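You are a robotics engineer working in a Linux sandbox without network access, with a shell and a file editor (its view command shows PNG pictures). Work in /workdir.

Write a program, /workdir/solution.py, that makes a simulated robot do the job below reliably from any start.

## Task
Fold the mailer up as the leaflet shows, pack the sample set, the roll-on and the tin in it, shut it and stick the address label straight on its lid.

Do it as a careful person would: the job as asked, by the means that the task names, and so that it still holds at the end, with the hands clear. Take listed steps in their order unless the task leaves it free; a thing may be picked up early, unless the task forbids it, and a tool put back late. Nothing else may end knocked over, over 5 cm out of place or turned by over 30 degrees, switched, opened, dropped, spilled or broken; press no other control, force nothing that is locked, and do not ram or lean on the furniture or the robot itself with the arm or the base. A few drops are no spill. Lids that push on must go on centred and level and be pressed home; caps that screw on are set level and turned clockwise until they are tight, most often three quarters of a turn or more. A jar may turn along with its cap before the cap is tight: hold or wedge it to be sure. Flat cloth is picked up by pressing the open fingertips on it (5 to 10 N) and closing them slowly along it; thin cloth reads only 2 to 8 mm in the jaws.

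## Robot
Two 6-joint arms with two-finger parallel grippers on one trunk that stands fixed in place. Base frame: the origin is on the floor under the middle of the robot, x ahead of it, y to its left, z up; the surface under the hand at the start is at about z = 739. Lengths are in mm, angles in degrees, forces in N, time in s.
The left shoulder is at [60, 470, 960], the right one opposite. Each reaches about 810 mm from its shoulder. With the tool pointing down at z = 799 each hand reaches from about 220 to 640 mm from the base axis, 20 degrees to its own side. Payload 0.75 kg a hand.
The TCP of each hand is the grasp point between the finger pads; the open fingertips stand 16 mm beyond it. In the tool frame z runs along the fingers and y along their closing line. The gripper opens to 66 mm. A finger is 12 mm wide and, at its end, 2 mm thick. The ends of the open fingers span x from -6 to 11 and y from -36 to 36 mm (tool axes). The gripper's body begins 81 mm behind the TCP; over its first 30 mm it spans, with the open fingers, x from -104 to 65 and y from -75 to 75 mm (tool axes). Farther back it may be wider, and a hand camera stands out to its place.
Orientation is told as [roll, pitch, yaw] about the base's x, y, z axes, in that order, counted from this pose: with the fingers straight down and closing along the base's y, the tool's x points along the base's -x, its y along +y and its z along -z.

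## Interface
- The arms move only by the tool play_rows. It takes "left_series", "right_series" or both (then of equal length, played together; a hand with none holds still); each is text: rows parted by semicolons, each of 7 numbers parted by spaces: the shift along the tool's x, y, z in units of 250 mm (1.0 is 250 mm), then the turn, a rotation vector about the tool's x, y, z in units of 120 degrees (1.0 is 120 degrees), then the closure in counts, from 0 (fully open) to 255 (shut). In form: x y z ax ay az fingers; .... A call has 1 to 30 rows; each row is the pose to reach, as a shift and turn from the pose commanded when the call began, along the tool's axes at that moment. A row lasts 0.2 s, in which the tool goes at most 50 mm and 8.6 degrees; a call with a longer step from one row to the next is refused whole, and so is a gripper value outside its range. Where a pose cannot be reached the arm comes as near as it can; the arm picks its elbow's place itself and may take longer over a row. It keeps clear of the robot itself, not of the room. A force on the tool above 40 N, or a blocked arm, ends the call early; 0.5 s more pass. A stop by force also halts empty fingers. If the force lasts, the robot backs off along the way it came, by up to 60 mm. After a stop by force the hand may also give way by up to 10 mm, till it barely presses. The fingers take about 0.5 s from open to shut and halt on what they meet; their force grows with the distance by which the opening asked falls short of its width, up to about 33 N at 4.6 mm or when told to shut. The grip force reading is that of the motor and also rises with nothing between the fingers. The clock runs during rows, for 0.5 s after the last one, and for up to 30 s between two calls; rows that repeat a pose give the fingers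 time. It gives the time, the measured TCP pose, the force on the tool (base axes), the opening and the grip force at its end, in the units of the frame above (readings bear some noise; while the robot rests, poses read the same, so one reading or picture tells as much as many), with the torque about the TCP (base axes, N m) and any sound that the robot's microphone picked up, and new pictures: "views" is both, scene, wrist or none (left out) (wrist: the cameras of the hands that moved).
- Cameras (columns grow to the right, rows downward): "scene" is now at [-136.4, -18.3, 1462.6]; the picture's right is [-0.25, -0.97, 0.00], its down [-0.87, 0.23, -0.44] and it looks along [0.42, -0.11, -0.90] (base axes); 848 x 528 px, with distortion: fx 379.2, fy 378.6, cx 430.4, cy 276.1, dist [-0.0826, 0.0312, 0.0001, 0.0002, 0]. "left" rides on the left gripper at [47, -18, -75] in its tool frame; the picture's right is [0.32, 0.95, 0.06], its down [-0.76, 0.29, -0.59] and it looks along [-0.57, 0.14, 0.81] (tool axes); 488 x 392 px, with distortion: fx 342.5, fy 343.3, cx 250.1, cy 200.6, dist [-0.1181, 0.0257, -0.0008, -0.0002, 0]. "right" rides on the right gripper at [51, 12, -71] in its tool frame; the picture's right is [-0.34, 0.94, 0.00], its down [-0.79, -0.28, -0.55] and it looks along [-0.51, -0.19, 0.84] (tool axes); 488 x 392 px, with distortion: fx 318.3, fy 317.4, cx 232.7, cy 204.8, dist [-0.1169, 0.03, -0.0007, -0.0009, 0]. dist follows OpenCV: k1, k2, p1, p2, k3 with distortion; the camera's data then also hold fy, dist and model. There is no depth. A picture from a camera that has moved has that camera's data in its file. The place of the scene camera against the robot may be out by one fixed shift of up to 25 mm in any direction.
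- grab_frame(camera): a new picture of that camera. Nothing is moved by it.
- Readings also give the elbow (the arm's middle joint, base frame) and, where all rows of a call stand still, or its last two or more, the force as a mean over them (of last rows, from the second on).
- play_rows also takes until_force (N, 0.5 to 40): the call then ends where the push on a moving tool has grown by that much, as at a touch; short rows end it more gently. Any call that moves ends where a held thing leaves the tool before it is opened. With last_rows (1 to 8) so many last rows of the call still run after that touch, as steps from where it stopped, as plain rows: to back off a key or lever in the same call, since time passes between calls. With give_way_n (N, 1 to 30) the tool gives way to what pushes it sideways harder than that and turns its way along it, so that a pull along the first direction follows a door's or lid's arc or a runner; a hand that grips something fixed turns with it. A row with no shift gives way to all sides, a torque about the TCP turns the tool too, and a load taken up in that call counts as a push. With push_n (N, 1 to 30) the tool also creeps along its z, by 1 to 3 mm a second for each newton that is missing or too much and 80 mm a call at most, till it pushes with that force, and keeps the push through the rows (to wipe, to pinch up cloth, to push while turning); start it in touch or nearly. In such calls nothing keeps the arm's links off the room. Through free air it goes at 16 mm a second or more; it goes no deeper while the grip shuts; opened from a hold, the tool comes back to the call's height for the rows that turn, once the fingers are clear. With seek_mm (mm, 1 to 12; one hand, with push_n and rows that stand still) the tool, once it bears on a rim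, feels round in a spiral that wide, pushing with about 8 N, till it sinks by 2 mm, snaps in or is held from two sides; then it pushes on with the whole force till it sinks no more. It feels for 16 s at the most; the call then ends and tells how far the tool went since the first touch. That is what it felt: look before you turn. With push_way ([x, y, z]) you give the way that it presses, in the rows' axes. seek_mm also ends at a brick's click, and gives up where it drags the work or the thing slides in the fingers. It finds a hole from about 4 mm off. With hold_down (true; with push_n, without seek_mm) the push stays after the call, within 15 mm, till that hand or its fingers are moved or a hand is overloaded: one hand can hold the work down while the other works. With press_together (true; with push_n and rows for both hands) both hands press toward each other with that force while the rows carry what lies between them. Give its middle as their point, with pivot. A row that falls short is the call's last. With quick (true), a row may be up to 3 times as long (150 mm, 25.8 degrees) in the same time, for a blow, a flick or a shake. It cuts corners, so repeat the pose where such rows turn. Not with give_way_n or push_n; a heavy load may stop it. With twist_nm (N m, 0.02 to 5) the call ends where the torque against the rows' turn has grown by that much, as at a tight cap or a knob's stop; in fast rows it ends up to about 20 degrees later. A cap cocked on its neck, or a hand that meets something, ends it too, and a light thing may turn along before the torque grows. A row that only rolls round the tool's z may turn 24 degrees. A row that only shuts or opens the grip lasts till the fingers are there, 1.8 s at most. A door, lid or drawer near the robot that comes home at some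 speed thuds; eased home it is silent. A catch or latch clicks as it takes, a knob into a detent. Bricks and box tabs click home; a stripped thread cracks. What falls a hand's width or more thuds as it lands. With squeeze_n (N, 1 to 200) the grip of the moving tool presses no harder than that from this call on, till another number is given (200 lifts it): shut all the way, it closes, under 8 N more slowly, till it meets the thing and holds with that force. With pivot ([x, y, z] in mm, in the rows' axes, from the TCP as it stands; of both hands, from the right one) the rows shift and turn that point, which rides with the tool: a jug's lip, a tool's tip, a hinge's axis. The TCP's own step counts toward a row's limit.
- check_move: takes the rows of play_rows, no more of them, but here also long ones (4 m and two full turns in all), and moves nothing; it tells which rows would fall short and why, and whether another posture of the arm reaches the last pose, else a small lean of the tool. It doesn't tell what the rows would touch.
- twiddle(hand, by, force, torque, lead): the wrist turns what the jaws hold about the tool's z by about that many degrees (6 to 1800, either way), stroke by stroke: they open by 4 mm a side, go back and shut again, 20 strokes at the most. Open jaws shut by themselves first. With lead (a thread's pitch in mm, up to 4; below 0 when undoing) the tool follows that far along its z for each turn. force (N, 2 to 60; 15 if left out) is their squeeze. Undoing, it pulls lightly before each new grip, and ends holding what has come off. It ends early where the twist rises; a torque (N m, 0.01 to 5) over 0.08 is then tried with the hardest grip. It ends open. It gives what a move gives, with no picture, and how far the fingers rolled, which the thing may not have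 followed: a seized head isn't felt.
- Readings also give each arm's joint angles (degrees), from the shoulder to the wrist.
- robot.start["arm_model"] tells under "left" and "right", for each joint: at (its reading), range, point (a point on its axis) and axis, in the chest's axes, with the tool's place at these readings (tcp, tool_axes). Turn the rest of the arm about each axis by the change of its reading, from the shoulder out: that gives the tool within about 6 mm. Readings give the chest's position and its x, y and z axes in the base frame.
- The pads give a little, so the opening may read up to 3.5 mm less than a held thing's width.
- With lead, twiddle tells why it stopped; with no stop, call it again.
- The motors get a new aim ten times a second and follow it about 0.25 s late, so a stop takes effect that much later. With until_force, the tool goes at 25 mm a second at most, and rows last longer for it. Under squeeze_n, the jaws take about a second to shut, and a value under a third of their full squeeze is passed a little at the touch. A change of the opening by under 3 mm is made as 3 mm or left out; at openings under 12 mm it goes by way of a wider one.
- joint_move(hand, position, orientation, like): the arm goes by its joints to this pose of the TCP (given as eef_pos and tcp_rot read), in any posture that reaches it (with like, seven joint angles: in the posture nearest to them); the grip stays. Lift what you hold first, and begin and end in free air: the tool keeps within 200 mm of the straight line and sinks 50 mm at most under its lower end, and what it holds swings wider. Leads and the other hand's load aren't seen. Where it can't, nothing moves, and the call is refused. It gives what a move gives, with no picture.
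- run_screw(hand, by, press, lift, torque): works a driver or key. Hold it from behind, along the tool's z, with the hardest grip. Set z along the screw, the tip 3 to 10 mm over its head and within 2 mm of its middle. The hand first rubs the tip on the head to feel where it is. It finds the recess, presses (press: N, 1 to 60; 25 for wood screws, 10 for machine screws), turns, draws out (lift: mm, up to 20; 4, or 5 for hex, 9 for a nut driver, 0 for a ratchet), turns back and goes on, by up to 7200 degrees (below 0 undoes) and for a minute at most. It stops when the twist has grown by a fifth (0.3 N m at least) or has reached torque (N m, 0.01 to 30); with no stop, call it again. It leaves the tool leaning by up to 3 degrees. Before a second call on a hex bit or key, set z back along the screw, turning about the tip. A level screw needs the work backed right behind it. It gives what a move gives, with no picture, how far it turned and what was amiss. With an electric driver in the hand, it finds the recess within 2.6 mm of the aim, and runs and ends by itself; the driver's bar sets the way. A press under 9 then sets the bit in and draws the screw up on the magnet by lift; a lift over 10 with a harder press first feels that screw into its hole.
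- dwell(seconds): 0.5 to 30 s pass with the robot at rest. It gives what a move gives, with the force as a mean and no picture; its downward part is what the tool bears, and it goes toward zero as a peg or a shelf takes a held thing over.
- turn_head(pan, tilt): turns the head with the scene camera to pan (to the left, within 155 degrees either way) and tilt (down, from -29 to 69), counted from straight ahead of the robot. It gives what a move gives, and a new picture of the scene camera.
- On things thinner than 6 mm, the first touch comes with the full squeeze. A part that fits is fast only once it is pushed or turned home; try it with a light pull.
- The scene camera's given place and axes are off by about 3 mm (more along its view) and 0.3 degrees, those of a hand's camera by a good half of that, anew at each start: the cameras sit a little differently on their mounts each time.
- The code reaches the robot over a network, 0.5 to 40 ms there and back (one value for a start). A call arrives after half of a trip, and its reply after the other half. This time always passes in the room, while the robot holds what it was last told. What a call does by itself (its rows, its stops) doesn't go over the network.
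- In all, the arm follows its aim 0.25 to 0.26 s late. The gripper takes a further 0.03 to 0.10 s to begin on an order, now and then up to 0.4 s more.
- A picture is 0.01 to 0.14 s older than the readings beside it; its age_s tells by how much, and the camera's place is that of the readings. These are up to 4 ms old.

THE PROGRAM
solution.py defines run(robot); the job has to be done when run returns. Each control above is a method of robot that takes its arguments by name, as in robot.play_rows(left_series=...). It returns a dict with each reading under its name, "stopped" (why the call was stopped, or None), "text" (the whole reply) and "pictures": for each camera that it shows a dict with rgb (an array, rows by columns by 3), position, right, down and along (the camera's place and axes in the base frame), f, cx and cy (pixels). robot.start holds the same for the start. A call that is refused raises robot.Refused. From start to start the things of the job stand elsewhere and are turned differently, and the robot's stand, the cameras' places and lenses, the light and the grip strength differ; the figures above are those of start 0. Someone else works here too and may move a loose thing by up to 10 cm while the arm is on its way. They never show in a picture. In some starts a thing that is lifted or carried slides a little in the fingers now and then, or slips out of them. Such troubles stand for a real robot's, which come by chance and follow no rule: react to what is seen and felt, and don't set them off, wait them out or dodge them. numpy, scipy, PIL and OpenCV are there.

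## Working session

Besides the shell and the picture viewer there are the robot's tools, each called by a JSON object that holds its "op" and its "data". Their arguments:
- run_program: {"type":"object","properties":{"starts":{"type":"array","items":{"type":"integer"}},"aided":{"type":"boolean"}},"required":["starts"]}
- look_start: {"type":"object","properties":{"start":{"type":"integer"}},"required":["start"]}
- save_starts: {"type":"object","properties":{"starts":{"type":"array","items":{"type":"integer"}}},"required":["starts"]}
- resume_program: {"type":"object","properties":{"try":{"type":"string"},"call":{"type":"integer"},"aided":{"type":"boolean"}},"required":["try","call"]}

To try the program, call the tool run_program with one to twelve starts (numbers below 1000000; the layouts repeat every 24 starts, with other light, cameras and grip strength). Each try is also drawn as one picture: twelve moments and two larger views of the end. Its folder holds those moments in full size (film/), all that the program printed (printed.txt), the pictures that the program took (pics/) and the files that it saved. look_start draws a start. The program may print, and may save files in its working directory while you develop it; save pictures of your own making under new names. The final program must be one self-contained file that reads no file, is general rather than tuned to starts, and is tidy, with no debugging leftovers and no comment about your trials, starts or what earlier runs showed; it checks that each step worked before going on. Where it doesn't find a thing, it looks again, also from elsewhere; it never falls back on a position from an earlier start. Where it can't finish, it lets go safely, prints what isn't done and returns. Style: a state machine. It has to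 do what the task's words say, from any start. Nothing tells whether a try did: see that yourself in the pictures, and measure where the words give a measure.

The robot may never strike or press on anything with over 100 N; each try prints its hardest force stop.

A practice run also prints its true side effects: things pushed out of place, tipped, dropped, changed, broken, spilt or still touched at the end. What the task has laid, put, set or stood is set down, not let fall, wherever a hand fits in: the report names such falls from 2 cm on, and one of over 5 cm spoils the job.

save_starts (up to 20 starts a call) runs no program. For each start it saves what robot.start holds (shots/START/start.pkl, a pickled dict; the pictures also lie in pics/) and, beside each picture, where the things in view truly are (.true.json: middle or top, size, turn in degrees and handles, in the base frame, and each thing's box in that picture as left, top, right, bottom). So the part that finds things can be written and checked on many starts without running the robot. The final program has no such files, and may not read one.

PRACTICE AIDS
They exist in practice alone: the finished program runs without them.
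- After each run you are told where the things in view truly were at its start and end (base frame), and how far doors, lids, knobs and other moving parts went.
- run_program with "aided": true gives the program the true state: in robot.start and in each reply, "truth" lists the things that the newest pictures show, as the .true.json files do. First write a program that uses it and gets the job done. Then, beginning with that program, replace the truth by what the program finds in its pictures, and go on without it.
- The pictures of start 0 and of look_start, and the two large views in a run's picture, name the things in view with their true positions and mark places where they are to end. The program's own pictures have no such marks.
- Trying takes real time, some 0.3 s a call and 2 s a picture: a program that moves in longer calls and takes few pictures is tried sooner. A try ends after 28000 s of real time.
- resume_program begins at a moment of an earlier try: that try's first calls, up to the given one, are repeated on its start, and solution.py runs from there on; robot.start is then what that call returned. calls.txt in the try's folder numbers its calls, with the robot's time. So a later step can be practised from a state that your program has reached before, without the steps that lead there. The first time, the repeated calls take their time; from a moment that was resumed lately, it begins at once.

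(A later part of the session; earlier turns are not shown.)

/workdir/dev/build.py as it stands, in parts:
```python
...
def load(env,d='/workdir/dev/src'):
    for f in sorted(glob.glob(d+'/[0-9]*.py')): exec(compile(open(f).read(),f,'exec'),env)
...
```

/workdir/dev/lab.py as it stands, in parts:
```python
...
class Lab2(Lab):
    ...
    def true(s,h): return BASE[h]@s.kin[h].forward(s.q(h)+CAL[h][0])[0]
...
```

```bash
cd /workdir/dev; cat src/30_motion.py src/60_hands.py
```

```text
# ---------------------------------------------------------------- moving the arms

class Trouble(Exception):
    """A step did not work."""


@dataclass
class Way:
    """A pose of the TCP, with the opening of the jaws and the force that the tool is to exert there."""

    pose: np.ndarray
    opening: float = 0.0
    push: np.ndarray = field(default_factory=lambda: np.zeros(3))

    def carried(self, T):
        return Way(T @ self.pose, self.opening, T[:3, :3] @ self.push)

    def shifted(self, shift):
        return Way(pose(shift) @ self.pose, self.opening)

    def raised(self, height):
        return self.shifted((0, 0, height))

    def withdrawn(self, distance):
        return self.shifted(-distance * self.pose[:3, 2])

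    def opened(self, opening):
        return replace(self, opening=opening)

    def pushing(self, force):
        return replace(self, push=np.array(force, float))

    def toward(self, other, t):
        return Way(blend(self.pose, other.pose, t), self.opening + (other.opening - self.opening) * t,
                   self.push + (other.push - self.push) * t)


def attitude(spin=0.0, lean=0.0, toward=0.0):
    """Tool axes: pointing down, spun about the upright, the wrist then leant toward a compass heading."""
    return turn((-sin(toward), cos(toward), 0), lean) @ turn("z", spin) @ TOOL_DOWN


def fingertip_at(point, axes, opening=0.0, finger=0):
    """The way that puts the end of one finger's pad (-1, +1), or the middle between them (0), on a point."""
    return Way(pose(point, axes) @ pose((0, -finger * opening / 2, -FINGERTIP)), opening)


class Arm:
    """One arm. Aims are true poses over the table; commands lead them by the sag and friction of the joints."""

    SAG = vec(0, 0.28, 0.1, 0, 0, 0)
    SAG_PER_LEVER = vec(0, 3.15, 2.45, 3.0, 1.6, 0)
    FRICTION = vec(0.32, 0.02, 0.36, 0.3, 0.2, 0.35)
    FRICTION_PER_LEVER = vec(0, 1.8, 0.75, 0, 0, 0)
    GIVE = vec(0.8, 0.2, 0.28, 0.7, 1.0, 5.0)

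    def __init__(self, start, side):
        self.side = side
        self.joints = Kinematics(start, side)
        self.footing = np.eye(4)
        self.offsets = np.zeros(6)
        self.camera_fix = np.eye(4)
        self.read(start)
        self.command = self.reading
        self.aim = Way(self.reading, self.opening)

    def read(self, reply):
        self.reading = read_pose(reply, self.side)
        self.q = self.joints.solve(self.reading, np.array(reply[self.side + "_joint angles"])[self.joints.used])[0]
        self.force = np.array(reply[self.side + "_force"])
        self.opening = reply[self.side + "_opening"]

    @property
    def pose(self):
        return self.footing @ self.joints.forward(self.q + self.offsets)[0]

    @property
    def lag(self):
        return self.pose[:3, 3] - self.aim.pose[:3, 3]

    def angles_for(self, T, near):
        q, miss = self.joints.solve(inverse(self.footing) @ T, near + self.offsets)
        return q - self.offsets, miss

    def lead(self, q, push):
        """How far the command has to lead each joint to stand at q, and how much more to move it."""
        tool, points, axes = self.joints.forward(q)
        speeds = np.cross(axes, tool[:3, 3] - points) / 1000
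        wrist = np.cross(axes, points[4] - points)[:, 2] / 1000 * (np.arange(6) < 3)
        lever = (wrist + speeds[:, 2]) / 2
        return (self.SAG + self.SAG_PER_LEVER * lever + self.GIVE * (speeds @ push),
                self.FRICTION + self.FRICTION_PER_LEVER * np.abs(lever))

    def commands(self, ways):
        q = self.q
        lead, friction = self.lead(q, self.aim.push)
        sense = np.clip((self.joints.solve(self.command, q)[0] - lead - q) / friction, -1, 1)
        before = self.angles_for(self.aim.pose, q)[0] + lead
        commands = []
        for way in ways:
            q, miss = self.angles_for(way.pose, q)
            if miss > 2:
                raise Trouble(f"the {self.side} arm does not reach {way.pose[:3, 3].round()}")
            lead, friction = self.lead(q, way.push)
            sense = np.clip(sense + (q + lead - before) / 0.12, -1, 1)
            before = q + lead
            low, high = self.joints.range.T
            commands.append(self.joints.forward(np.clip(before + friction * sense, low + 1, high - 1))[0])
        return commands

    def posture_for(self, ways):
        """The joint angles at the first of these ways from which all of them are followed with the most room."""
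        best = (-np.inf, None)
        for wrist in ((0, 50, 0), (0, 50, 120), (0, 50, -120), (0, -40, 0), (0, -40, 120), (0, -40, -120)):
            q = first = self.angles_for(ways[0].pose, vec(45, 35, 85, *wrist))[0]
            room = 20.0
            for way in in_rows({self.side: ways}, {self.side: ways[0]}, 400, 20)[self.side]:
                previous, (q, miss) = q, self.angles_for(way.pose, q)
                low, high = self.joints.range.T
                room = min(room, (q - low).min() - miss, (high - q).min() - miss, 80 - np.abs(q - previous).max())
            if room > 1:
                best = max(best, (room - np.abs(first - self.q).max() / 40, first), key=lambda entry: entry[0])
        if best[1] is None:
            raise Trouble(f"the {self.side} arm has no posture for {ways[-1].pose[:3, 3].round()}")
        return best[1]


def in_rows(paths, starts, speed, swing=6.5):
    """Cuts the paths of one or both hands, way by way in step, into rows of 0.2 s."""
    rows = {side: [] for side in paths}
    last = dict(starts)
    for i in range(max(map(len, paths.values()))):
        goal = {side: path[min(i, len(path) - 1)] for side, path in paths.items()}
        count = 1
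        for side in paths:
            distance, angle = gap(last[side].pose, goal[side].pose)
            count = max(count, math.ceil(distance / (0.2 * speed) - 0.01), math.ceil(angle / swing - 0.01))
        for side in paths:
            rows[side] += [last[side].toward(goal[side], (k + 1) / count) for k in range(count)]
        last = goal
    return rows


class Rig:
    """Both arms, and the calls that move them."""

    def __init__(self, robot):
        self.robot = robot
        self.arms = {side: Arm(robot.start, side) for side in SIDES}
        self.reply = robot.start

    def call(self, control, **arguments):
        try:
            self.reply = getattr(self.robot, control)(**arguments)
        except self.robot.Refused as refusal:
            raise Trouble(f"{control} was refused: {refusal}") from None
        for side, arm in self.arms.items():
            if side + "_eef_pos" in self.reply:
                arm.read(self.reply)
        return self.reply

    def wait(self, seconds):
        self.call("dwell", seconds=seconds)

    def move(self, side, *ways, speed=160, **options):
        self.move_both({side: ways}, speed, **options)

    def move_both(self, paths, speed=160, **options):
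        aims = in_rows(paths, {side: self.arms[side].aim for side in paths}, speed)
        commands = {side: [Way(T, way.opening) for T, way in zip(self.arms[side].commands(ways), ways)]
                    for side, ways in aims.items()}
        starts = {side: Way(self.arms[side].command, self.arms[side].aim.opening) for side in paths}
        rows = in_rows(commands, starts, 240, 8.4)
        for first in range(0, len(rows[next(iter(rows))]), 30):
            self.play({side: ways[first:first + 30] for side, ways in rows.items()}, options)
        for side, ways in aims.items():
            self.arms[side].aim = ways[-1]

    def play(self, rows, options):
        series = {}
        for side, ways in rows.items():
            lines = []
            for way in ways:
                step = inverse(self.arms[side].command) @ way.pose
                numbers = np.r_[step[:3, 3] / 250, rotvec(step[:3, :3]) / 120]
                closure = round(255 * (1 - np.clip(way.opening / FULL_OPENING, 0, 1)))
                lines.append(" ".join(f"{number:.6f}" for number in numbers) + f" {closure}")
            series[side + "_series"] = ";".join(lines)
        reply = self.call("play_rows", **series, **options)
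        stopped = reply["stopped"] or next((key for key in reply if "out of reach" in key), None)
        for side, ways in rows.items():
            arm = self.arms[side]
            arm.command = arm.reading if stopped else ways[-1].pose
            arm.aim = Way(arm.pose, ways[-1].opening)
        if stopped:
            raise Trouble(f"the move was stopped: {stopped}")

    def swing(self, side, ways):
        """Goes through free air to the first of these ways, in a posture that suits all of them."""
        arm = self.arms[side]
        q = arm.posture_for(ways)
        q = q + arm.lead(q, np.zeros(3))[0]
        command = arm.joints.forward(q)[0]
        like = np.zeros(7)
        like[arm.joints.used] = q
        orientation = Rotation.from_matrix(command[:3, :3] @ TOOL_DOWN).as_euler("xyz", degrees=True)
        reply = self.call("joint_move", hand=side, position=command[:3, 3].tolist(), orientation=orientation.tolist(),
                          like=like.tolist())
        if reply["stopped"]:
            arm.command, arm.aim = arm.reading, Way(arm.pose, arm.aim.opening)
            raise Trouble(f"the move was stopped: {reply['stopped']}")
        arm.command, arm.aim = command, Way(ways[0].pose, arm.aim.opening)
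# ---------------------------------------------------------------- handwork on the mailer

class Handwork:
    """The motions that fold the mailer. Ways are drawn up in the mailer's frame."""

    def __init__(self, rig, eyes):
        self.rig = rig
        self.arms = rig.arms
        self.eyes = eyes

    @property
    def mailer(self):
        return self.eyes.mailer

    def tip(self, point, axes, opening=0.0, finger=0):
        return fingertip_at(point, axes, opening, finger).carried(self.mailer.place)

    def station(self, side, way):
        """The same attitude at the hand's waiting place, where it has room to turn."""
        return Way(pose((340, -60 + SIDES[side] * 250, 210), way.pose[:3, :3]), way.opening)

    def prepare(self, side, *ways):
        self.rig.swing(side, [self.station(side, ways[0]), *ways])

    def leave(self, side, *ways):
        last = ways[-1] if ways else self.arms[side].aim
        self.rig.move(side, *ways, self.station(side, last))

    def hold_down(self, side, point, axes, force=16, opening=0.0):
        way = self.tip((*point, CARD), axes, opening)
        self.prepare(side, way.raised(100), way)
        self.touch_down({side: way}, force)

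    def touch_down(self, ways, force):
        """Sets the fingertips down and presses from where they have come to rest."""
        self.rig.move_both({side: [way.raised(90), way.raised(12), way.raised(4), way.raised(1.5), way.raised(1.5).pushing((0, 0, -5))]
                            for side, way in ways.items()})
        self.rig.move_both({side: [Way(self.arms[side].pose, way.opening).pushing((0, 0, -force))] for side, way in ways.items()})

    def let_up(self, side):
        way = self.arms[side].aim
        self.leave(side, way.raised(5), way.raised(100))

    def flap_finger(self, name, edge, spin, rake=0.0):
        """Gives the ways of the outer open finger at a flap's free edge: by fold, distance beyond the edge and lean."""
        panel = PANELS[name]
        finger = int(np.sign(attitude(spin)[:, 1] @ panel.outward))

        def way(fold, beyond, lean):
            point = apply(panel.swing(fold), vec(*edge, 0) + panel.outward * beyond)
            return self.tip(point, attitude(spin, lean, heading(panel.outward)) @ turn("y", -rake), FULL_OPENING, finger)

        return way

    def crank(self, side, finger):
        """Lifts a flat flap by friction on its edge, far enough that it stays up off the table."""
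        arm = self.arms[side]

        def inward(fold):
            return unit(finger(fold, 0, 15).pose[:3, 3] - finger(fold, 1, 15).pose[:3, 3])

        outside = finger(0, 7, 15)
        self.rig.move(side, outside.raised(60), outside.raised(10), outside.raised(3), outside.raised(1).pushing((0, 0, -5)))
        table = 1 + arm.lag[2]
        self.rig.move(side, outside.raised(table), finger(0, -3, 15).raised(table).pushing(4 * inward(0)), speed=12)
        edge = -3 - arm.lag @ inward(0)
        arc = [finger(fold, edge, 15 + fold / 4).raised(table).pushing(6 * inward(fold)) for fold in steps(2, 42, 4)]
        self.rig.move(side, *arc, finger(42, 8, 25), finger(25, 12, 30), finger(8, 12, 38), speed=60)

    def pinch_way(self, mailer, name, point, spin, opening=0.0, skew=0.0):
        """The fingers on both faces of a panel, pointing at its crease, with their ends on a point of the blank."""
        axes = turn("z", skew) @ attitude(spin, 90, heading(PANELS[name].outward))
        return fingertip_at((*point, CARD / 2), axes, opening).carried(mailer.frame(name))

    def slide_blank(self, goal):
        """Slides the flat blank over the table with a fingertip of each hand."""
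        start = self.mailer.place
        holds = {"left": self.tip((95, 85, CARD), attitude(0, 40, 110)), "right": self.tip((95, -70, CARD), attitude(0, 22, -110))}
        for side, way in holds.items():
            self.prepare(side, way)
        self.touch_down(holds, 6)
        stages = [blend(start, goal, t) @ inverse(start) for t in np.linspace(0, 1, 7)]
        paths = {}
        for side, arm in self.arms.items():
            ways = [arm.aim.carried(T) for T in stages]
            paths[side] = [b.pushing(b.push + 2.5 * unit(b.pose[:3, 3] - a.pose[:3, 3])) for a, b in zip(ways, ways[1:])]
        self.rig.move_both(paths, speed=50)
        self.rig.move_both({side: [way.carried(stages[-1]).raised(height) for height in (5, 100)] for side, way in holds.items()})
        self.rig.move_both({side: [self.station(side, arm.aim)] for side, arm in self.arms.items()})

    def wing_grip(self, back, lid, bend, opening=0.0):
        mailer = self.mailer.folded({"back wall": back, "lid": lid, "left lid wing": bend})
        return self.pinch_way(mailer, "left lid wing", (198, 124), 0, opening)

    def lift_back_wall(self):
        wing = "left lid wing"
        self.hold_down("right", (198, 0), attitude(0, 30, -120))
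        finger = self.flap_finger(wing, (198, 149), 0, 6)
        lift = [self.wing_grip(back, 2, np.interp(back, (0, 60), (48, 15))) for back in steps(0, 88, 6)]
        self.prepare("left", finger(0, 7, 15), *lift)
        self.crank("left", finger)
        if self.eyes.observe().folds[wing] < 8:
            raise Trouble("the wing did not come up")
        self.rig.move("left", finger(6, 6, 40), finger(7, -7, 40), finger(17, -14, 40), finger(32, -20, 40), finger(46, -25, 40),
                      lift[0].opened(8), lift[0], speed=50)
        self.let_up("right")
        self.hold_down("right", (-15, -160), attitude(90, 45, -90), 20, FULL_OPENING)
        self.rig.move("left", *lift[:6], speed=80)
        self.rig.move("left", *lift[6:], speed=80)
        self.rig.wait(3)
        self.rig.move("left", *lift[:7:-1], lift[8].opened(40), speed=80)
        self.leave("left", self.arms["left"].aim.withdrawn(50))

    def overfold_back_wall(self, far=157):
        def behind(fold, gap=0.0, aside=0.0):
            radius, lean, skew, roll = (np.interp(fold, (40, 70, 110, 155), values) for values in
                                        ((112, 88, 62, 58), (6, 20, 30, 40), (20, 20, 10, 0), (10, 10, 35, 70)))
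            axes = turn("z", -skew) @ attitude(0, 90 + lean, 90) @ turn("z", -roll)
            way = fingertip_at((58.8 + radius, 72 + aside, -3 - gap), axes)
            return way.carried(self.mailer.folded({"back wall": fold}).frame("back wall"))

        back = self.mailer.folds["back wall"]
        start = max(back - 3, 38)
        approach = [behind(start, 10, 120), behind(start, 10)]
        over = [behind(fold) for fold in steps(start, far, 6)]
        self.prepare("left", *approach, *over)
        self.rig.move("left", *approach)
        self.rig.move("left", *over[:7], speed=80)
        self.rig.move("left", *over[7:14], speed=80)
        self.rig.move("left", *over[14:], speed=80)
        self.eyes.snap('scene')
        self.rig.wait(7)
        self.leave("left", *[behind(fold) for fold in steps(far, 80, 10)], behind(80, 10, 120))
```

```bash
cd /workdir/dev; cat sim.py harness.py loader.py S.py build.py exp.py l1.py clr.py
```

```text
# my own rough physics stand-in, for designing motions (development only)
from S import *
import mujoco, pickle, copy
from scipy.spatial import ConvexHull
ST=pickle.load(open('/workdir/shots/0/start.pkl','rb')); TZ=739.0
def boxv(x0,x1,y0,y1,z0,z1): return [(x,y,z) for x in (x0,x1) for y in (y0,y1) for z in (z0,z1)]
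FING=[(x,y,16) for x in (-6,6) for y in (0,2)]+[(-14,0,-12),(13,0,-12)]+[(-29,y,-50) for y in (5,21)]+[(24,y,-48) for y in (5,25)]+[(x,y,-75) for x in (-20,15) for y in (6,25)]
def hand(s): return {'rail':boxv(-22,17,-75,75,-97,-73),'rail2':boxv(-36,0,-50,50,-97,-85),'motor':boxv(-40,10,-22,22,-135,-97),'d405':boxv(-117,-40,-23,23,-135,-95),'cam':boxv(38,68,-s*13-15,-s*13+15,-95,-70),'wrist':boxv(-30,30,-30,30,-220,-135)}
def S_(v): return ' '.join('%.6f'%x for x in np.ravel(v))
def quat(R): return S_(Rotation.from_matrix(R).as_quat()[[3,0,1,2]])
def short(n): return ''.join(w[0] for w in n.split()) if ' ' in n else n
class Fake:
    class Refused(Exception): pass
    def __init__(s,place=(315,-80,0),folds={},spring=1.0,kc=2.4e-5,mu=.5,mut=.5,muf=1.0,items=(),feeder=(440,-350,0),neg=-1,err=0,seed=0):
        s.kin={h:Kinematics(ST,h) for h in SIDES}; s.arm={h:Arm(ST,h) for h in SIDES}; s.spring=spring; s.G={}; meshes=[]; acts=[]; rng=np.random.default_rng(seed)
        def geom(name,v,col,extra=''):
            v=np.array(v,float); s.G[name]=(v,col); meshes.append(f'<mesh name="{name}" vertex="{S_(v/1000)}"/>')
            return f'<geom name="{name}" type="mesh" mesh="{name}" {extra}/>'
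        w=f'<geom name="table" type="plane" size="2 2 .1" friction="{mut}" contype="1" conaffinity="0"/>'
        w+=geom('deck',boxv(-100,183,-400,400,20,94),(70,70,70),'contype="1" conaffinity="0"')+geom('leaflet',[(645+z*.4+d,y,z) for z in (0,250) for y in (-300,150) for d in (0,5)],(200,220,230),'contype="1" conaffinity="0"')
        w+=geom('feeder',apply(pose((*feeder[:2],0),turn('z',feeder[2])),boxv(-58,58,-55,55,0,73)),(50,50,50),'contype="1" conaffinity="0"')
        for h,k in s.kin.items():
            bit=2 if h=='left' else 4; ct=f'contype="{bit}" conaffinity="{15-bit}" mass="0.01" friction="{muf} .005" condim="4"'; b=''
            e=rng.normal(0,err,3)*(1,1,.6)
            for j in range(6):
                kp=57.3/Arm.GIVE[j]
                b+=f'<body name="{h}{j}" gravcomp="1" pos="{S_((vec(0,0,-TZ)+e)/1000*(j==0))}"><inertial pos="{S_(k.points[j]/1000)}" mass=".05" diaginertia="1e-4 1e-4 1e-4"/><joint name="{h}{j}" pos="{S_(k.points[j]/1000)}" axis="{S_(k.axes[j])}" ref="{k.at[j]}" damping="{kp*.07}" armature="{kp*.001}" frictionloss="1" solimpfriction=".999 .9999 .001"/>'
                acts.append(f'<position name="{h}{j}" joint="{h}{j}" kp="{kp}"/>')
                if j==2:
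                    d=unit(k.points[4]-k.points[2]); n=np.cross(d,k.axes[2]); b+=geom(h[0].upper()+'.fore',[p+a*22*k.axes[2]+c*22*n for p in (k.points[2],k.points[4]) for a in (1,-1) for c in (1,-1)],(90,90,90),ct)
            b+=f'<body name="{h}tool" gravcomp="1" pos="{S_(k.tool[:3,3]/1000)}" quat="{quat(k.tool[:3,:3])}">'
            for n,v in hand(SIDES[h]).items(): b+=geom(h[0].upper()+'.'+n,v,(130,100,80) if h=='left' else (80,120,90),ct)
            for f in (1,-1):
                b+=f'<body gravcomp="1"><joint name="{h}f{f}" type="slide" axis="0 {f} 0" damping="300" armature="1" range="0 .033" solreflimit=".003 1"/>'+geom(h[0].upper()+'.f'+'+-'[f<0],np.array(FING)*(1,f,1),(170,130,100) if h=='left' else (100,160,110),ct)+'</body>'
                acts.append(f'<position name="{h}f{f}" joint="{h}f{f}" kp="14300" forcerange="-33 33"/>')
            w+=b+'</body>'*7
        def body(n):
            p=PANELS[n]; o=p.outline.copy()
            if 'inner' in n: o[:,1]=np.clip(o[:,1],-244.8,244.8)
            if p.parent:
                d=(o-p.hinge[:2])@p.outward[:2]; o+=np.outer(np.maximum(0,1.5-d),p.outward[:2])
            for c,pc in PANELS.items():
                if pc.parent==n: d=(o-pc.hinge[:2])@pc.outward[:2]; o-=np.outer(np.maximum(0,d+(1.5 if 'wall top' in n else 0)),pc.outward[:2])
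            a=cv2.contourArea(p.outline.astype(np.float32)); t=np.cross(p.outward,(0,0,1)); L=np.ptp(p.outline@t[:2])
            j=f'<joint name="{n}" pos="{S_(p.hinge/1000)}" axis="{S_(t)}" stiffness="{kc*L*57.3}" damping="{kc*L*57.3*.04}" armature="2e-5" range="{neg} 178" solreflimit=".01 1"/>' if p.parent else '<freejoint name="floor"/>'
            return f'<body name="{n}">'+j+geom(short(n),[(x,y,z) for x,y in o for z in (0,3)],(170,150,240),f'contype="8" conaffinity="15" mass="{a*4.5e-7}" friction="{mu}"')+''.join(body(c) for c,pc in PANELS.items() if pc.parent==n)+'</body>'
        w+=body('floor')
        for n,(x,y,a),(l,b,hh) in items:
            v=boxv(-l/2,l/2,-b/2,b/2,0,hh) if l!=b else [(l/2*cos(t),l/2*sin(t),z) for t in range(0,360,15) for z in (0,hh)]
            w+=f'<body name="{n}" pos="{x/1000} {y/1000} .0031" euler="0 0 {a}"><freejoint/>'+geom(n,v,(90,200,200),'contype="8" conaffinity="15" mass=".04" friction=".5"')+'</body>'
        eq=''.join(f'<joint joint1="{h}f1" joint2="{h}f-1" solref=".004 1"/>' for h in SIDES)+''.join(f'<joint name="{h}{n}" joint1="{h} {n}" polycoef="1.5708 0 0 0 0" active="false" solref=".004 1" solimp=".99 .999 .001"/>' for h in SIDES for n in ('outer wall','wall top','inner wall'))
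        s.m=m=mujoco.MjModel.from_xml_string(f'<mujoco><option timestep=".001" integrator="implicitfast" cone="elliptic" impratio="10" noslip_iterations="2"/><default><geom solref=".003 1" solimp=".98 .995 .001"/></default><asset>{"".join(meshes)}</asset><worldbody>{w}</worldbody><equality>{eq}</equality><actuator>{"".join(acts)}</actuator></mujoco>')
        s.d=d=mujoco.MjData(m); s.N=[n for n in PANELS if n!='floor']; s.ja=np.array([m.joint(n).qposadr[0] for n in s.N])
        d.joint('floor').qpos=[place[0]/1000,place[1]/1000,0,cos(place[2]/2),0,0,sin(place[2]/2)]
        s.rest=np.array([folds.get(n,0.) for n in s.N],float); d.qpos[s.ja]=np.radians(s.rest)
        s.qa={h:np.array([m.joint(f'{h}{j}').qposadr[0] for j in range(6)]) for h in SIDES}; s.qc={}; s.op={h:66. for h in SIDES}; s.cmd={}
        for h in SIDES: s.qc[h]=vec(40,5,95,0,80,40); d.qpos[s.qa[h]]=np.radians(s.qc[h]); d.joint(h+'f1').qpos=d.joint(h+'f-1').qpos=.033; s.cmd[h]=s.kin[h].forward(s.qc[h])[0]
        s.touch={}; s.film=[]; s.sound=''; s.qlog={h:[] for h in SIDES}; s.run({},.5); s.start={**{k:ST[k] for k in ('arm_model','chest position','chest axes')},**s.reply()}
    def run(s,goal,T):
        m,d=s.m,s.d; n=max(1,round(T/.02)); q0=dict(s.qc); lead={}
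        for h in SIDES:
            lead[h],fr=s.arm[h].lead(goal.get(h,s.qc[h]),np.zeros(3)); m.dof_frictionloss[s.qa[h]]=fr/Arm.GIVE*.9; s.qlog[h].append(s.qc[h])
        for i in range(n):
            for k,h in enumerate(SIDES):
                if h in goal: s.qc[h]=q0[h]+(goal[h]-q0[h])*(i+1)/n
                d.ctrl[k*8:k*8+6]=np.radians(s.qc[h]-lead[h]); d.ctrl[k*8+6:k*8+8]=s.op[h]/2000 if s.op[h]>0 else -.003
            A=np.degrees(d.qpos[s.ja]); e=A-s.rest; sg=np.sign(e); back=np.maximum(s.rest*sg,0)
            s.rest+=sg*np.maximum(0,abs(e)-s.spring*(15+.8*back))*.2; e=A-s.rest
            s.rest+=sg*np.maximum(0,abs(e)-s.spring*(17+.47*back))*.02/4; m.qpos_spring[s.ja]=np.radians(s.rest)
            M=Mailer(np.eye(4),dict(zip(s.N,A)))
            for h,sg in SIDES.items():
                if M.folds[h+' inner wall']>60 and not d.eq_active[m.equality(h+'wall top').id] and np.linalg.norm(apply(M.frame(h+' inner wall'),(0,sg*246,1.5))-(0,sg*91.5,2.5))<2.5:
                    for n_ in ('outer wall','wall top','inner wall'): d.eq_active[m.equality(h+n_).id]=1
                    s.sound='click'
            mujoco.mj_step(m,d,20); f=np.zeros(6); now={}
            for ci in range(d.ncon):
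                c=d.contact[ci]; a,b=sorted((m.geom(c.geom1).name,m.geom(c.geom2).name))
                if '.' in a or {a,b}&{'deck','leaflet','feeder'}: mujoco.mj_contactForce(m,d,ci,f); now[a+':'+b]=now.get(a+':'+b,0)+f[0]
            for k,v in now.items(): s.touch[k]=max(s.touch.get(k,0),v)
            if i%10==9: s.film.append((d.time,d.qpos.copy()))
    def force(s,h):
        F=np.zeros(3); f=np.zeros(6)
        for ci in range(s.d.ncon):
            c=s.d.contact[ci]
            for g,sg in ((c.geom1,-1),(c.geom2,1)):
                if s.m.geom(g).name.startswith(h[0].upper()+'.'): mujoco.mj_contactForce(s.m,s.d,ci,f); F+=sg*f[:3]@c.frame.reshape(3,3)
        return F
    def mailer(s):
        q=s.d.joint('floor').qpos; return Mailer(pose(q[:3]*1000,Rotation.from_quat(q[[4,5,6,3]]).as_matrix()),{'floor':0,**dict(zip(s.N,np.degrees(s.d.qpos[s.ja])))})
    def reply(s,stopped=None):
        r={'time_s':round(s.d.time,1),'stopped':stopped,'text':s.sound}; s.sound=''
        for h in SIDES:
            q=np.degrees(s.d.qpos[s.qa[h]]); T=s.kin[h].forward(q)[0]
            r.update({h+'_eef_pos':T[:3,3],h+'_tcp_rot':Rotation.from_matrix(T[:3,:3]@TOOL_DOWN).as_euler('xyz',degrees=True),h+'_joint angles':np.insert(q,2,0),h+'_force':s.force(h),h+'_opening':float(s.d.joint(h+'f1').qpos[0]+s.d.joint(h+'f-1').qpos[0])*1000})
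        return r
    def play_rows(s,squeeze_n=None,**kw):
        rows={h:np.array([r.split() for r in kw[h+'_series'].split(';')],float) for h in SIDES if h+'_series' in kw}; c0=dict(s.cmd)
        for h in rows:
            if squeeze_n: k=8*(h=='right')+6; s.m.actuator_forcerange[k:k+2,0]=-min(33,squeeze_n)
        for i in range(len(next(iter(rows.values())))):
            g={}; T=.2
            for h,r in rows.items():
                c=c0[h]@pose(r[i,:3]*250,from_rotvec(r[i,3:6]*120)); dd,da=gap(c,s.cmd[h]); assert dd<50.1 and da<8.61,(dd,da); s.cmd[h]=c
                g[h]=s.kin[h].solve(c,s.qc[h])[0]; op=66*(1-r[i,6]/255); T=max(T,abs(g[h]-s.qc[h]).max()/90,abs(op-s.op[h])/110*(dd<.1)); s.op[h]=op
            s.run(g,T)
            if any(np.linalg.norm(s.force(h))>33 for h in rows):
                for h in rows: s.qc[h]=np.degrees(s.d.qpos[s.qa[h]]); s.cmd[h]=s.kin[h].forward(s.qc[h])[0]
                return s.reply('force')
        s.run({},.5); return s.reply()
    def joint_move(s,hand,position,orientation,like):
        c=pose(position,Rotation.from_euler('xyz',orientation,degrees=True).as_matrix()@TOOL_DOWN); q=s.kin[hand].solve(c,np.delete(like,2))[0]; s.cmd[hand]=c
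        s.run({hand:q},max(.4,abs(q-s.qc[hand]).max()/60)); s.run({},.5); return s.reply()
    def dwell(s,seconds): s.run({},seconds); return s.reply()
    def turn_head(s,**k): return s.reply()
    def draw(s,qpos,az=180,el=35,size=(400,300),scale=.7,centre=None):
        d=mujoco.MjData(s.m); d.qpos[:]=qpos; mujoco.mj_kinematics(s.m,d); W,H=size
        c=d.body('floor').xpos*1000+(0,0,70) if centre is None else d.body('floor').xpos*1000+centre; f=-vec(cos(az)*cos(el),sin(az)*cos(el),sin(el)); r=vec(-sin(az),cos(az),0); V=np.array([r,np.cross(f,r),f])
        im=np.full((H,W,3),235,np.uint8); zb=np.full((H,W),1e9); ids=np.zeros((H,W),np.int32); yy,xx=np.mgrid[:H,:W]
        for gi,(n,(v,col)) in enumerate(s.G.items()):
            if n in('deck','leaflet') and el<60 and abs(f[0])>.5 and (f[0]>0)==(n=='deck'): continue
            b=d.body(s.m.geom(n).bodyid[0]); p=((v@b.xmat.reshape(3,3).T+b.xpos*1000)-c)@V.T*scale+(W/2,H/2,0); hull=ConvexHull(p)
            for t,e in zip(hull.simplices,hull.equations):
                if e[2]>-.02: continue
                x0,y0=np.maximum(np.floor(p[t,:2].min(0)).astype(int),0); x1,y1=np.minimum(np.ceil(p[t,:2].max(0)).astype(int)+1,(W,H))
                if x1<=x0 or y1<=y0: continue
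                M=np.zeros((y1-y0,x1-x0),np.uint8); cv2.fillConvexPoly(M,((p[t,:2]-(x0,y0))*16).astype(np.int32),1,shift=4); sl=np.s_[y0:y1,x0:x1]
                z=np.clip(-(e[0]*xx[sl]+e[1]*yy[sl]+e[3])/e[2],p[t,2].min(),p[t,2].max()); k=(M>0)&(z<zb[sl]); zb[sl][k]=z[k]; im[sl][k]=np.array(col)*(.65+.35*abs(e[:3]@unit((.4,.6,.7)))); ids[sl][k]=gi+1
        im[(ids!=np.roll(ids,1,0))|(ids!=np.roll(ids,1,1))]//=2
        return im
    def sheet(s,times,views=((180,35),),cols=4,**kw):
        ims=[]
        for t in times:
            tt,q=min(s.film,key=lambda f:abs(f[0]-t))
            for az,el in views: im=s.draw(q,az,el,**kw); cv2.putText(im,'%.1f'%tt,(3,14),0,.5,(0,0,0)); im[0]=im[:,0]=0; ims.append(im)
        while len(ims)%cols: ims.append(ims[0]*0)
        cv2.imwrite('/workdir/pics/m.png',np.vstack([np.hstack(ims[i:i+cols]) for i in range(0,len(ims),cols)]))
def show(M):
    P=M.place; return '(%.0f %.0f %.0f y%.1f t%.0f) '%(*P[:3,3],heading(P[:3,0]),np.degrees(np.arccos(min(1,P[2,2]))))+' '.join('%s:%.0f'%(short(n),a) for n,a in M.folds.items() if abs(a)>1.5)
# tracing and truth stand-ins (development only)
from S import *
import sys, pickle
def short(n): return ''.join(w[0] for w in n.split()) if ' ' in n else n
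def show(M):
    P=M.place; return '(%.0f %.0f %.0f y%.1f t%.0f) '%(*P[:3,3],heading(P[:3,0]),np.degrees(np.arccos(min(1,P[2,2]))))+' '.join('%s:%.0f'%(short(n),a) for n,a in M.folds.items() if abs(a)>1.5)
def iv(v): return ','.join('%.0f'%x for x in np.round(v)+0.)
class TRig(Rig):
    def __init__(s,robot):
        s.n=0; s.truth={}; s.tz=None; s.last={}; s.quiet=False; s.local=type(robot).__name__=='Fake'; super().__init__(robot); s.note(robot.start)
    def note(s,r):
        for t in r.get('truth',[]): s.truth[t['name']]=t
        if s.tz is None and 'mailer' in s.truth: s.tz=s.truth['mailer']['centre'][2]-1.5
    def real(s):
        if s.local: return s.robot.mailer()
        m=s.truth['mailer']; M=Mailer(pose(vec(*m['centre'])-(0,0,s.tz+1.5),turn('z',m['yaw']+90)@turn('x',m['tilt'])))
        for n,t in s.truth.items():
            if 'now' in t and n[7:] in PANELS: M.folds[n[7:]]=t['now']
        return M
    keep=None
    def call(s,c,**a):
        if not s.local:
            with open('states.pkl','ab') as g: pickle.dump(dict(n=s.n,arms=s.arms,truth=s.truth,tz=s.tz,keep=s.keep() if s.keep else None),g)
        r=super().call(c,**a); s.n+=1; s.note(r)
        if s.quiet or c=='grab_frame': return r
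        f=sys._getframe(1)
        while '30_motion' in f.f_code.co_filename or 'harness' in f.f_code.co_filename: f=f.f_back
        o='%d %.0fs %s:%d'%(s.n,r.get('time_s',0),f.f_code.co_name,f.f_lineno); M=s.real() if s.local or 'mailer' in s.truth else None
        for h,arm in s.arms.items():
            if h+'_series' in a: s.pend.append(h)
        if M is not None:
            now={'place':show(M).split(')')[0]+')',**{short(n):'%s:%.0f'%(short(n),round(v)+0.) for n,v in M.folds.items()}}
            o+=' '+' '.join(v for k,v in now.items() if s.last.get(k,k+':0')!=v); s.last=now
        if s.local: o+=' | '+' '.join('%s=%.0f'%kv for kv in s.robot.touch.items() if kv[1]>.05 and not abs(kv[1]-s.was.get(kv[0],0))<.35*kv[1]); s.was=dict(s.robot.touch); o=o+' '+r['text']; s.robot.touch={}
        else:
            ex={k:r[k] for k in r if not k.startswith(('left_','right_','chest','head','time','text','truth','pictures','stops','stopped')) and 'allow a turn' not in k}
            if ex: o+=' '+str(ex)
        if r.get('stopped'): o+=' STOPPED '+r['stopped']
        if c=='joint_move': o+=' q '+iv(s.arms[a['hand']].q)
        print('\n'+o,end=''); return r
    pend=[]; was={}
    def move_both(s,paths,*a,**k):
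        try: super().move_both(paths,*a,**k)
        finally:
            if not s.quiet:
                for h in paths: arm=s.arms[h]; print(' [%s lag %s F %s o%.0f]'%(h[0].upper(),iv(arm.lag),iv(arm.force),arm.opening),end='')
class TrueEyes:
    def __init__(s,rig): s.rig=rig; s.k=0; s.observe()
    def observe(s,*a,**k):
        if not s.rig.local: s.snap('scene')
        M=s.rig.real(); M.place=pose((*M.place[:2,3],0),turn('z',heading(M.place[:3,0]))); s.mailer=M; return M
    def snap(s,cam):
        if s.rig.local: return
        d=s.rig.call('grab_frame',camera=cam)['pictures'][cam]; n='k_%03d_%s'%(s.rig.n,cam)
        pickle.dump(dict(pic=d,cam=cam,truth=dict(s.rig.truth),arms={h:dict(pose=a.pose,reading=a.reading,q=a.q,opening=a.opening) for h,a in s.rig.arms.items()}),open(n+'.pkl','wb')); cv2.imwrite(n+'.png',d['rgb'][...,::-1])
def start0(rig):
    CAL={'left':(vec(-0.18,0.24,-0.24,0.61,0.76,0.56),vec(-1.88,0.2,-2.5,0.37,-0.06,0.04)),'right':(vec(-0.07,-0.62,0.73,-1.3,1.73,-1.97),vec(-3.71,-6.01,1.76,0.14,-0.09,-0.05))}
    B0=pose([309,-64,739.3],turn('z',-14))
    for h,c in CAL.items(): a=rig.arms[h]; a.offsets=c[0]; a.footing=pose((0,0,-739.3))@B0@inverse(B0@pose(c[1][:3],from_rotvec(c[1][3:]))); a.aim=Way(a.pose,a.opening)
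def local(**k):
    import sim
    f=sim.Fake(**k); rig=TRig(f)
    for a in rig.arms.values(): a.footing=pose((0,0,-sim.TZ)); a.aim=Way(a.pose,66)
    return f,rig,Handwork(rig,TrueEyes(rig))
def qrange(f):
    for h in SIDES: q=np.array(f.qlog[h]); print('\n',h,q.min(0).round(),q.max(0).round(),'min|j5|',abs(q[:,4]).min().round(),end='')
def qs(arm,ways,seed=(0,50,0),every=1):
    import copy
    a=copy.copy(arm); a.joints=copy.copy(arm.joints); a.joints.range=arm.joints.range.copy(); a.joints.range[[3,5]]=(-999,999); q=vec(45,35,85,*seed); o=[]
    for i,w in enumerate(ways):
        q,m=a.angles_for(w.pose,q)
        if i%every==0 or i==len(ways)-1: o.append(iv(q)+('!%.0f'%m if m>1 else ''))
    print(arm.side,'  '.join(o))

def resume(robot,run,n):
    with open(f'/workdir/runs/{run}/states.pkl','rb') as g:
        while True:
            d=pickle.load(g)
            if d['n']==n: break
    rig=TRig.__new__(TRig); rig.__dict__.update(robot=robot,arms=d['arms'],reply=robot.start,n=n,truth=d['truth'],tz=d['tz'],last={},quiet=False,local=False,kept=d['keep']); rig.note(robot.start)
    return rig
import sys, traceback, shutil
sys.path.insert(0,'/workdir/dev')
def run(robot):
    env={'robot':robot}
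    out=open('out.txt','w',buffering=1); old=sys.stdout; sys.stdout=out
    src=open('/workdir/dev/exp.py').read(); open('exp.py','w').write(src)
    import build; open('built.py','w').write(build.text())
    try: exec(compile('from harness import *\n'+src,'exp','exec'),env)
    except Exception: traceback.print_exc(file=out)
    sys.stdout=old; out.close()
import build
build.load(globals())
np.set_printoptions(suppress=True,precision=1,linewidth=200)
import glob,sys
def text(): return '\n\n'.join(open(f).read().rstrip('\n')+'\n' for f in sorted(glob.glob('/workdir/dev/src/[0-9]*.py')))
def load(env,d='/workdir/dev/src'):
    for f in sorted(glob.glob(d+'/[0-9]*.py')): exec(compile(open(f).read(),f,'exec'),env)
if __name__=='__main__': open('/workdir/solution.py','w').write(text())
rig=TRig(robot); start0(rig); rig.call('turn_head',pan=0,tilt=55); H=Handwork(rig,TrueEyes(rig))
try: H.slide_blank(pose((310,-55,0)))
except Trouble as e:
    print(e); H.let_up('left'); H.let_up('right')
H.eyes.observe(); H.raise_back_wall()
from harness import *
f,rig,H=local(place=(312,-60,0),**eval('dict(%s)'%''.join(sys.argv[1:])))
try: H.lift_back_wall(); H.eyes.observe(); H.overfold_back_wall()
except Trouble as e: print(e)
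qrange(f); f.sheet(np.linspace(42,f.d.time,8),((150,30),))
from harness import *
import sim, itertools
from scipy.spatial import ConvexHull
def eq(v): return np.unique(ConvexHull(np.array(v,float)).equations.round(4),axis=0)
PARTS={h:{n:(np.array(v,float),eq(v)) for n,v in sim.hand(s).items()} for h,s in SIDES.items()}
FI={f:(np.array(sim.FING,float)*(1,f,1),eq(np.array(sim.FING)*(1,f,1))) for f in (1,-1)}
def psamp(o,st=6):
    g=np.mgrid[o[:,0].min():o[:,0].max():st*2,o[:,1].min():o[:,1].max():st*2].reshape(2,-1).T
    p=[q for q in g if cv2.pointPolygonTest(o.astype(np.float32),tuple(q),False)>0]
    for a,b in zip(o,np.roll(o,-1,0)): p+=list(np.linspace(a,b,int(np.linalg.norm(b-a)/st)+2))
    return np.column_stack([p,np.full(len(p),1.5)])
PS={n:psamp(p.outline) for n,p in PANELS.items()}
DECK=np.array([(x,y,z) for x,z in ((183,20),(183,45),(183,70),(183,94),(160,94),(130,94),(100,94)) for y in range(-400,400,8)],float)
def cloud(M,names=None,skip=()): return np.vstack([apply(M.frame(n),PS[n]) for n in (names or PANELS) if n not in skip])
def hcloud(h,w):
    P=[]
    for v,_ in list(PARTS[h].values())+[(FI[f][0]+(0,f*w.opening/2,0),0) for f in (1,-1)]:
        for a,b in itertools.combinations(v,2): P+=list(np.linspace(a,b,5))
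    return apply(w.pose,np.unique(np.round(P),axis=0))
def dist(h,w,P,fingers=True,tipfree=0):
    p=apply(inverse(w.pose),P); o={}
    for n,(v,e) in PARTS[h].items(): o[n]=min((p@e[:,:3].T+e[:,3]).max(1).min(),apply(w.pose,v)[:,2].min())
    if fingers:
        for f in (1,-1):
            e=FI[f][1]; q=p[p[:,2]<16-tipfree] if tipfree else p
            if len(q): o['f%d'%f]=((q-(0,f*w.opening/2,0))@e[:,:3].T+e[:,3]).max(1).min()
    n=min(o,key=o.get); return round(o[n]),n
def posture(arm,ways):
    try: q=arm.posture_for(ways)
    except Trouble: return None
    Q=[]
    for w in in_rows({'left':ways},{'left':ways[0]},400,20)['left']: q=arm.angles_for(w.pose,q)[0]; Q.append(q)
    Q=np.array(Q); return iv(Q[0])+' > '+iv(Q[-1])+' |j5|%.0f j2 %.0f'%(abs(Q[:,4]).min(),Q[:,1].max())
```

View /workdir/start0/pics/000_scene.png

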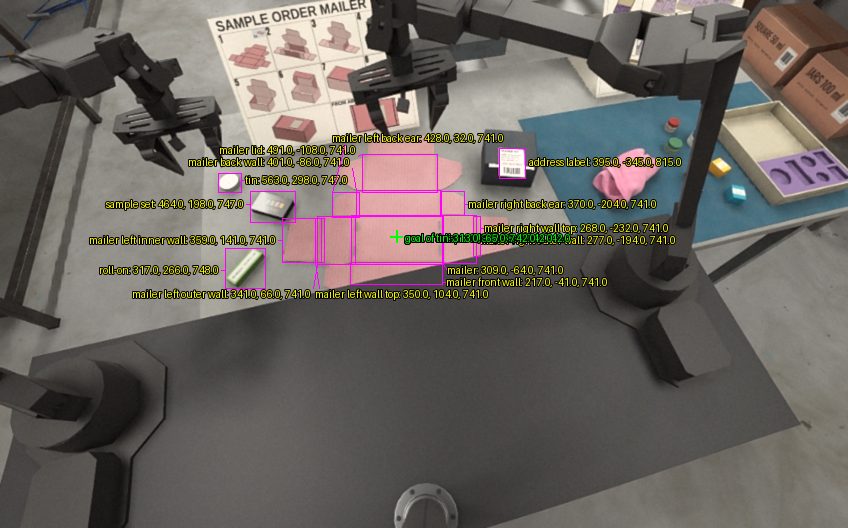

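```bash
cd /workdir; ls runs pics shots/0 shots/0/pics; cat start0/pics/000_scene.true.json 2>/dev/null | head -c 200; python3 -c "
import json,glob
f=glob.glob('shots/0/pics/*scene*.true.json')[0]
for t in json.load(open(f)): print(t)
"
```

```text
pics:
d_001_scene.png
d_002_left.png
d_003_left.png
d_004_left.png
d_005_left.png
d_006_left.png
d_007_left.png
d_008_scene.png
d_009_right.png
d_010_right.png
d_011_right.png
d_012_right.png
d_013_right.png
d_014_right.png
d_015_scene.png
m.png

runs:
002_start0
003_start0
004_start0
005_start0
006_start0
007_start0
008_start0
009_start0
010_start0
011_start0
012_start0
013_start0
014_start0

shots/0:
pics
start.pkl

shots/0/pics:
000_left.json
000_left.png
000_left.true.json
000_right.json
000_right.png
000_right.true.json
000_scene.json
000_scene.png
000_scene.true.json
time_s
things
```

```bash
cd /workdir; python3 -c "
import json,glob
for t in json.load(open('shots/0/pics/000_scene.true.json'))['things']: print(t)
"; ls runs/014_start0 runs/003_start0; cat runs/014_start0/out.txt
```

```text
{'name': 'mailer', 'centre': [309.0, -64.0, 741.0], 'size': [196.0, 118.0, 3.0], 'yaw': -104.0, 'tilt': 0, 'foot_top_z': [739.0, 742.0], 'box': [351, 215, 443, 264]}
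{'name': 'sample set', 'centre': [464.0, 198.0, 747.0], 'size': [85.0, 52.0, 16.0], 'yaw': 57.0, 'tilt': 0, 'foot_top_z': [739.0, 755.0], 'box': [250, 191, 295, 222]}
{'name': 'mailer inside', 'top': [313.0, -65.0, 742.0], 'size': [152.0, 91.0], 'yaw': -104.0}
{'name': 'roll-on', 'centre': [317.0, 266.0, 748.0], 'size': [87.0, 29.0, 17.0], 'yaw': -45.0, 'tilt': 0, 'foot_top_z': [739.0, 756.0], 'box': [225, 248, 265, 288]}
{'name': 'tin', 'centre': [563.0, 298.0, 747.0], 'size': [48.0, 48.0, 15.0], 'yaw': 45.0, 'tilt': 0, 'foot_top_z': [739.0, 754.0], 'box': [218, 173, 241, 192]}
{'name': 'address label', 'centre': [395.0, -345.0, 815.0], 'size': [56.0, 80.0, 0.0], 'yaw': -109.0, 'tilt': 0, 'foot_top_z': [814.0, 815.0], 'box': [499, 148, 525, 178]}
{'name': 'mailer left inner wall', 'centre': [359.0, 141.0, 741.0], 'handles': [[366.0, 168.0, 741.0]], 'moves': 'turns', 'axis': [0.97, -0.24, 0.0], 'pivot': [351.0, 107.0, 741.0], 'now': 0.0, 'shut_open': [90.0, 0.0], 'box': [282, 218, 321, 262]}
{'name': 'mailer left wall top', 'centre': [350.0, 104.0, 741.0], 'moves': 'turns', 'axis': [0.97, -0.24, 0.0], 'pivot': [349.0, 101.0, 741.0], 'now': 0.0, 'shut_open': [90.0, 0.0], 'box': [315, 218, 324, 262]}
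{'name': 'mailer back wall', 'centre': [401.0, -86.0, 741.0], 'moves': 'turns', 'axis': [-0.24, -0.97, 0.0], 'pivot': [366.0, -78.0, 741.0], 'now': -0.0, 'shut_open': [90.0, 0.0], 'box': [356, 190, 441, 216]}
{'name': 'mailer right back ear', 'centre': [370.0, -204.0, 741.0], 'handles': [[362.0, -223.0, 741.0]], 'moves': 'turns', 'axis': [-0.97, 0.24, 0.0], 'pivot': [379.0, -179.0, 741.0], 'now': 0.0, 'shut_open': [90.0, 0.0], 'box': [440, 191, 464, 215]}
{'name': 'mailer right outer wall', 'centre': [277.0, -194.0, 741.0], 'moves': 'turns', 'axis': [-0.97, 0.24, 0.0], 'pivot': [285.0, -159.0, 741.0], 'now': -0.0, 'shut_open': [90.0, 0.0], 'box': [442, 215, 476, 263]}
{'name': 'mailer left outer wall', 'centre': [341.0, 66.0, 741.0], 'moves': 'turns', 'axis': [0.97, -0.24, 0.0], 'pivot': [332.0, 32.0, 741.0], 'now': -0.0, 'shut_open': [90.0, 0.0], 'box': [317, 216, 355, 264]}
{'name': 'mailer right wall top', 'centre': [268.0, -232.0, 741.0], 'moves': 'turns', 'axis': [-0.97, 0.24, 0.0], 'pivot': [268.0, -228.0, 741.0], 'now': 0.0, 'shut_open': [90.0, 0.0], 'box': [473, 216, 480, 256]}
{'name': 'mailer front wall', 'centre': [217.0, -41.0, 741.0], 'moves': 'turns', 'axis': [0.24, 0.97, 0.0], 'pivot': [252.0, -50.0, 741.0], 'now': 0.0, 'shut_open': [90.0, 0.0], 'box': [350, 262, 442, 284]}
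{'name': 'mailer lid', 'centre': [491.0, -108.0, 741.0], 'moves': 'turns', 'axis': [-0.24, -0.97, 0.0], 'pivot': [435.0, -95.0, 741.0], 'now': -0.0, 'shut_open': [90.0, 0.0], 'box': [362, 154, 437, 192]}
{'name': 'mailer left back ear', 'centre': [428.0, 32.0, 741.0], 'handles': [[429.0, 53.0, 741.0]], 'moves': 'turns', 'axis': [0.97, -0.24, 0.0], 'pivot': [424.0, 6.0, 741.0], 'now': 0.0, 'shut_open': [90.0, 0.0], 'box': [332, 192, 359, 217]}
runs/003_start0:
001.cmd.out
calls.txt
film
film.png
k_001_scene.pkl
k_001_scene.png
k_002_left.pkl
k_002_left.png
k_003_left.pkl
k_003_left.png
k_004_left.pkl
k_004_left.png
k_005_left.pkl
k_005_left.png
k_006_left.pkl
k_006_left.png
k_007_left.pkl
k_007_left.png
k_008_scene.pkl
k_008_scene.png
k_009_right.pkl
k_009_right.png
k_010_right.pkl
k_010_right.png
k_011_right.pkl
k_011_right.png
k_012_right.pkl
k_012_right.png
k_013_right.pkl
k_013_right.png
k_014_right.pkl
k_014_right.png
k_015_scene.pkl
k_015_scene.png
pics
printed.txt
solution.py

runs/014_start0:
built.py
calls.txt
exp.py
film
film.png
k_002_scene.pkl
k_002_scene.png
k_010_scene.pkl
k_010_scene.png
k_017_left.pkl
k_017_left.png
k_024_left.pkl
k_024_left.png
k_026_scene.pkl
k_026_scene.png
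k_035_scene.pkl
k_035_scene.png
k_037_scene.pkl
k_037_scene.png
k_039_scene.pkl
k_039_scene.png
k_041_scene.pkl
k_041_scene.png
k_043_scene.pkl
k_043_scene.png
k_045_scene.pkl
k_045_scene.png
k_047_scene.pkl
k_047_scene.png
k_049_scene.pkl
k_049_scene.png
k_053_scene.pkl
k_053_scene.png
k_055_scene.pkl
k_055_scene.png
k_057_scene.pkl
k_057_scene.png
k_062_scene.pkl
k_062_scene.png
out.txt
pics
printed.txt
solution.py
states.pkl

1 2s <module>:2 (309 -64 0 y-14.0 t0)
3 3s prepare:23  q 31,-1,123,48,42,-16
4 5s prepare:23  q 22,-14,129,18,46,29
5 9s touch_down:36  [L lag -1,-2,0 F 4,-6,6 o0] [R lag -2,1,-1 F 1,2,7 o0]
6 9s touch_down:38  [L lag 0,0,0 F 3,-2,9 o0] [R lag 0,0,0 F 3,0,7 o0]
7 11s slide_blank:91 (314 -49 0 y-4.0 t0) [L lag 2,4,0 F 4,-3,0 o0] [R lag 0,0,0 F -6,-5,9 o0]
8 13s slide_blank:92  [L lag 0,-1,4 F 0,0,-3 o0] [R lag 2,0,1 F 1,0,-3 o0]
9 14s slide_blank:93  [L lag -1,-1,2 F 4,-3,0 o0] [R lag 0,1,-2 F 4,2,0 o0]
11 16s prepare:23  q 19,-17,134,29,40,6
12 19s touch_down:36  [R lag 1,1,1 F 4,2,6 o0]
13 20s touch_down:38  [R lag 0,0,0 F 6,3,15 o0]
14 22s prepare:23  q 41,1,112,9,53,32
15 25s crank:63 (314 -50 0 y-4.0 t0) [L lag -1,2,-1 F -4,1,9 o65]
16 26s crank:65  [L lag -2,1,0 F -8,11,4 o66]
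18 27s crank:70 llw:6 [L lag -3,-1,0 F 12,-2,-3 o66]
19 28s crank:70 llw:11 [L lag -3,0,-2 F 11,-2,-3 o66]
20 29s crank:70 llw:19 [L lag -3,0,-2 F 10,-3,-3 o66]
21 30s crank:70 llw:27 [L lag -3,1,-2 F 9,-1,-1 o66]
22 31s crank:70 llw:36 [L lag -2,0,-1 F 8,-3,-1 o66]
23 32s crank:70 llw:39 [L lag -2,1,-2 F 5,0,0 o66]
25 33s crank:72 llw:14 [L lag 1,0,-1 F 2,-2,2 o66]
27 36s raise_back_wall:108 llw:39 [L lag 5,7,-3 F -8,7,3 o66]
28 37s raise_back_wall:109 llw:42 [L lag 2,2,-2 F -8,6,2 o9]
29 38s raise_back_wall:110 (313 -50 0 y-4.0 t0) llw:48 [L lag 2,0,-1 F 10,-7,1 o2]
30 42s leave:27 llw:49 [R lag -1,0,0 F 4,3,0 o0]
31 43s prepare:23  q 37,-18,136,-21,35,-31
32 47s touch_down:36  [R lag -1,0,-1 F 2,0,10 o0]
33 48s touch_down:38  [R lag 0,0,0 F 3,2,17 o0]
34 50s raise_back_wall:113 (312 -49 0 y-3.0 t0) bw:26 lid:5 llw:31 [L lag 1,1,-2 F 8,-4,-7 o2]
36 53s raise_back_wall:115 bw:54 lid:7 llw:11 [L lag 3,2,-2 F 4,-3,2 o2]
38 54s raise_back_wall:118 (311 -49 0 y-3.0 t0) bw:60 lid:1 [L lag 5,4,-2 F 7,-4,-8 o2]
40 55s raise_back_wall:118 (309 -48 0 y-2.0 t0) bw:63 lid:-1 [L lag 8,6,-3 F 8,-3,-6 o2]
42 56s raise_back_wall:118 (307 -48 0 y0.0 t0) bw:66 lid:-4 [L lag 12,9,-3 F 8,-2,-8 o2]
44 57s raise_back_wall:118 (305 -48 0 y1.0 t0) bw:70 lid:-6 [L lag 15,10,0 F 8,-1,-7 o2]
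46 58s raise_back_wall:118 (304 -48 0 y1.0 t0) bw:73 lid:-8 llw:10 [L lag 19,11,5 F 9,-1,-4 o2]
48 59s raise_back_wall:118 bw:76 llw:8 [L lag 23,10,12 F 10,0,9 o3]
50 60s raise_back_wall:120 (301 -48 0 y4.0 t0) bw:69 lid:-4 [L lag 32,13,8 F 10,-2,10 o2]
51 63s leave:27 (262 -50 0 y4.0 t0) bw:48 lid:12 [R lag 1,0,1 F -1,1,-4 o0]
52 64s raise_back_wall:123 (235 -57 4 y0.0 t2) bw:54 lid:27 low:2 llw:13 [L lag 6,0,7 F 5,-1,3 o2]
54 65s raise_back_wall:123 (212 -48 5 y-4.0 t3) bw:38 lid:43 low:3 lbe:2 llw:17 [L lag 11,1,9 F 7,-2,7 o2]
56 66s raise_back_wall:123 (213 -46 6 y-2.0 t4) bw:25 lid:59 low:4 llw:20 [L lag 20,5,11 F 5,0,9 o2]
58 75s raise_back_wall:125 bw:24 lid:60
59 78s raise_back_wall:126 (249 -52 17 y-4.0 t6) bw:36 lid:29 low:1 lbe:1 llw:11 [L lag -1,0,-3 F -4,1,3 o2]
60 79s raise_back_wall:127 (247 -51 0 y-3.0 t0) bw:33 low:0 llw:20 [L lag -1,0,-3 F -3,1,0 o66]
61 81s leave:27  [L lag 0,1,-1 F 4,-2,-2 o66]
```

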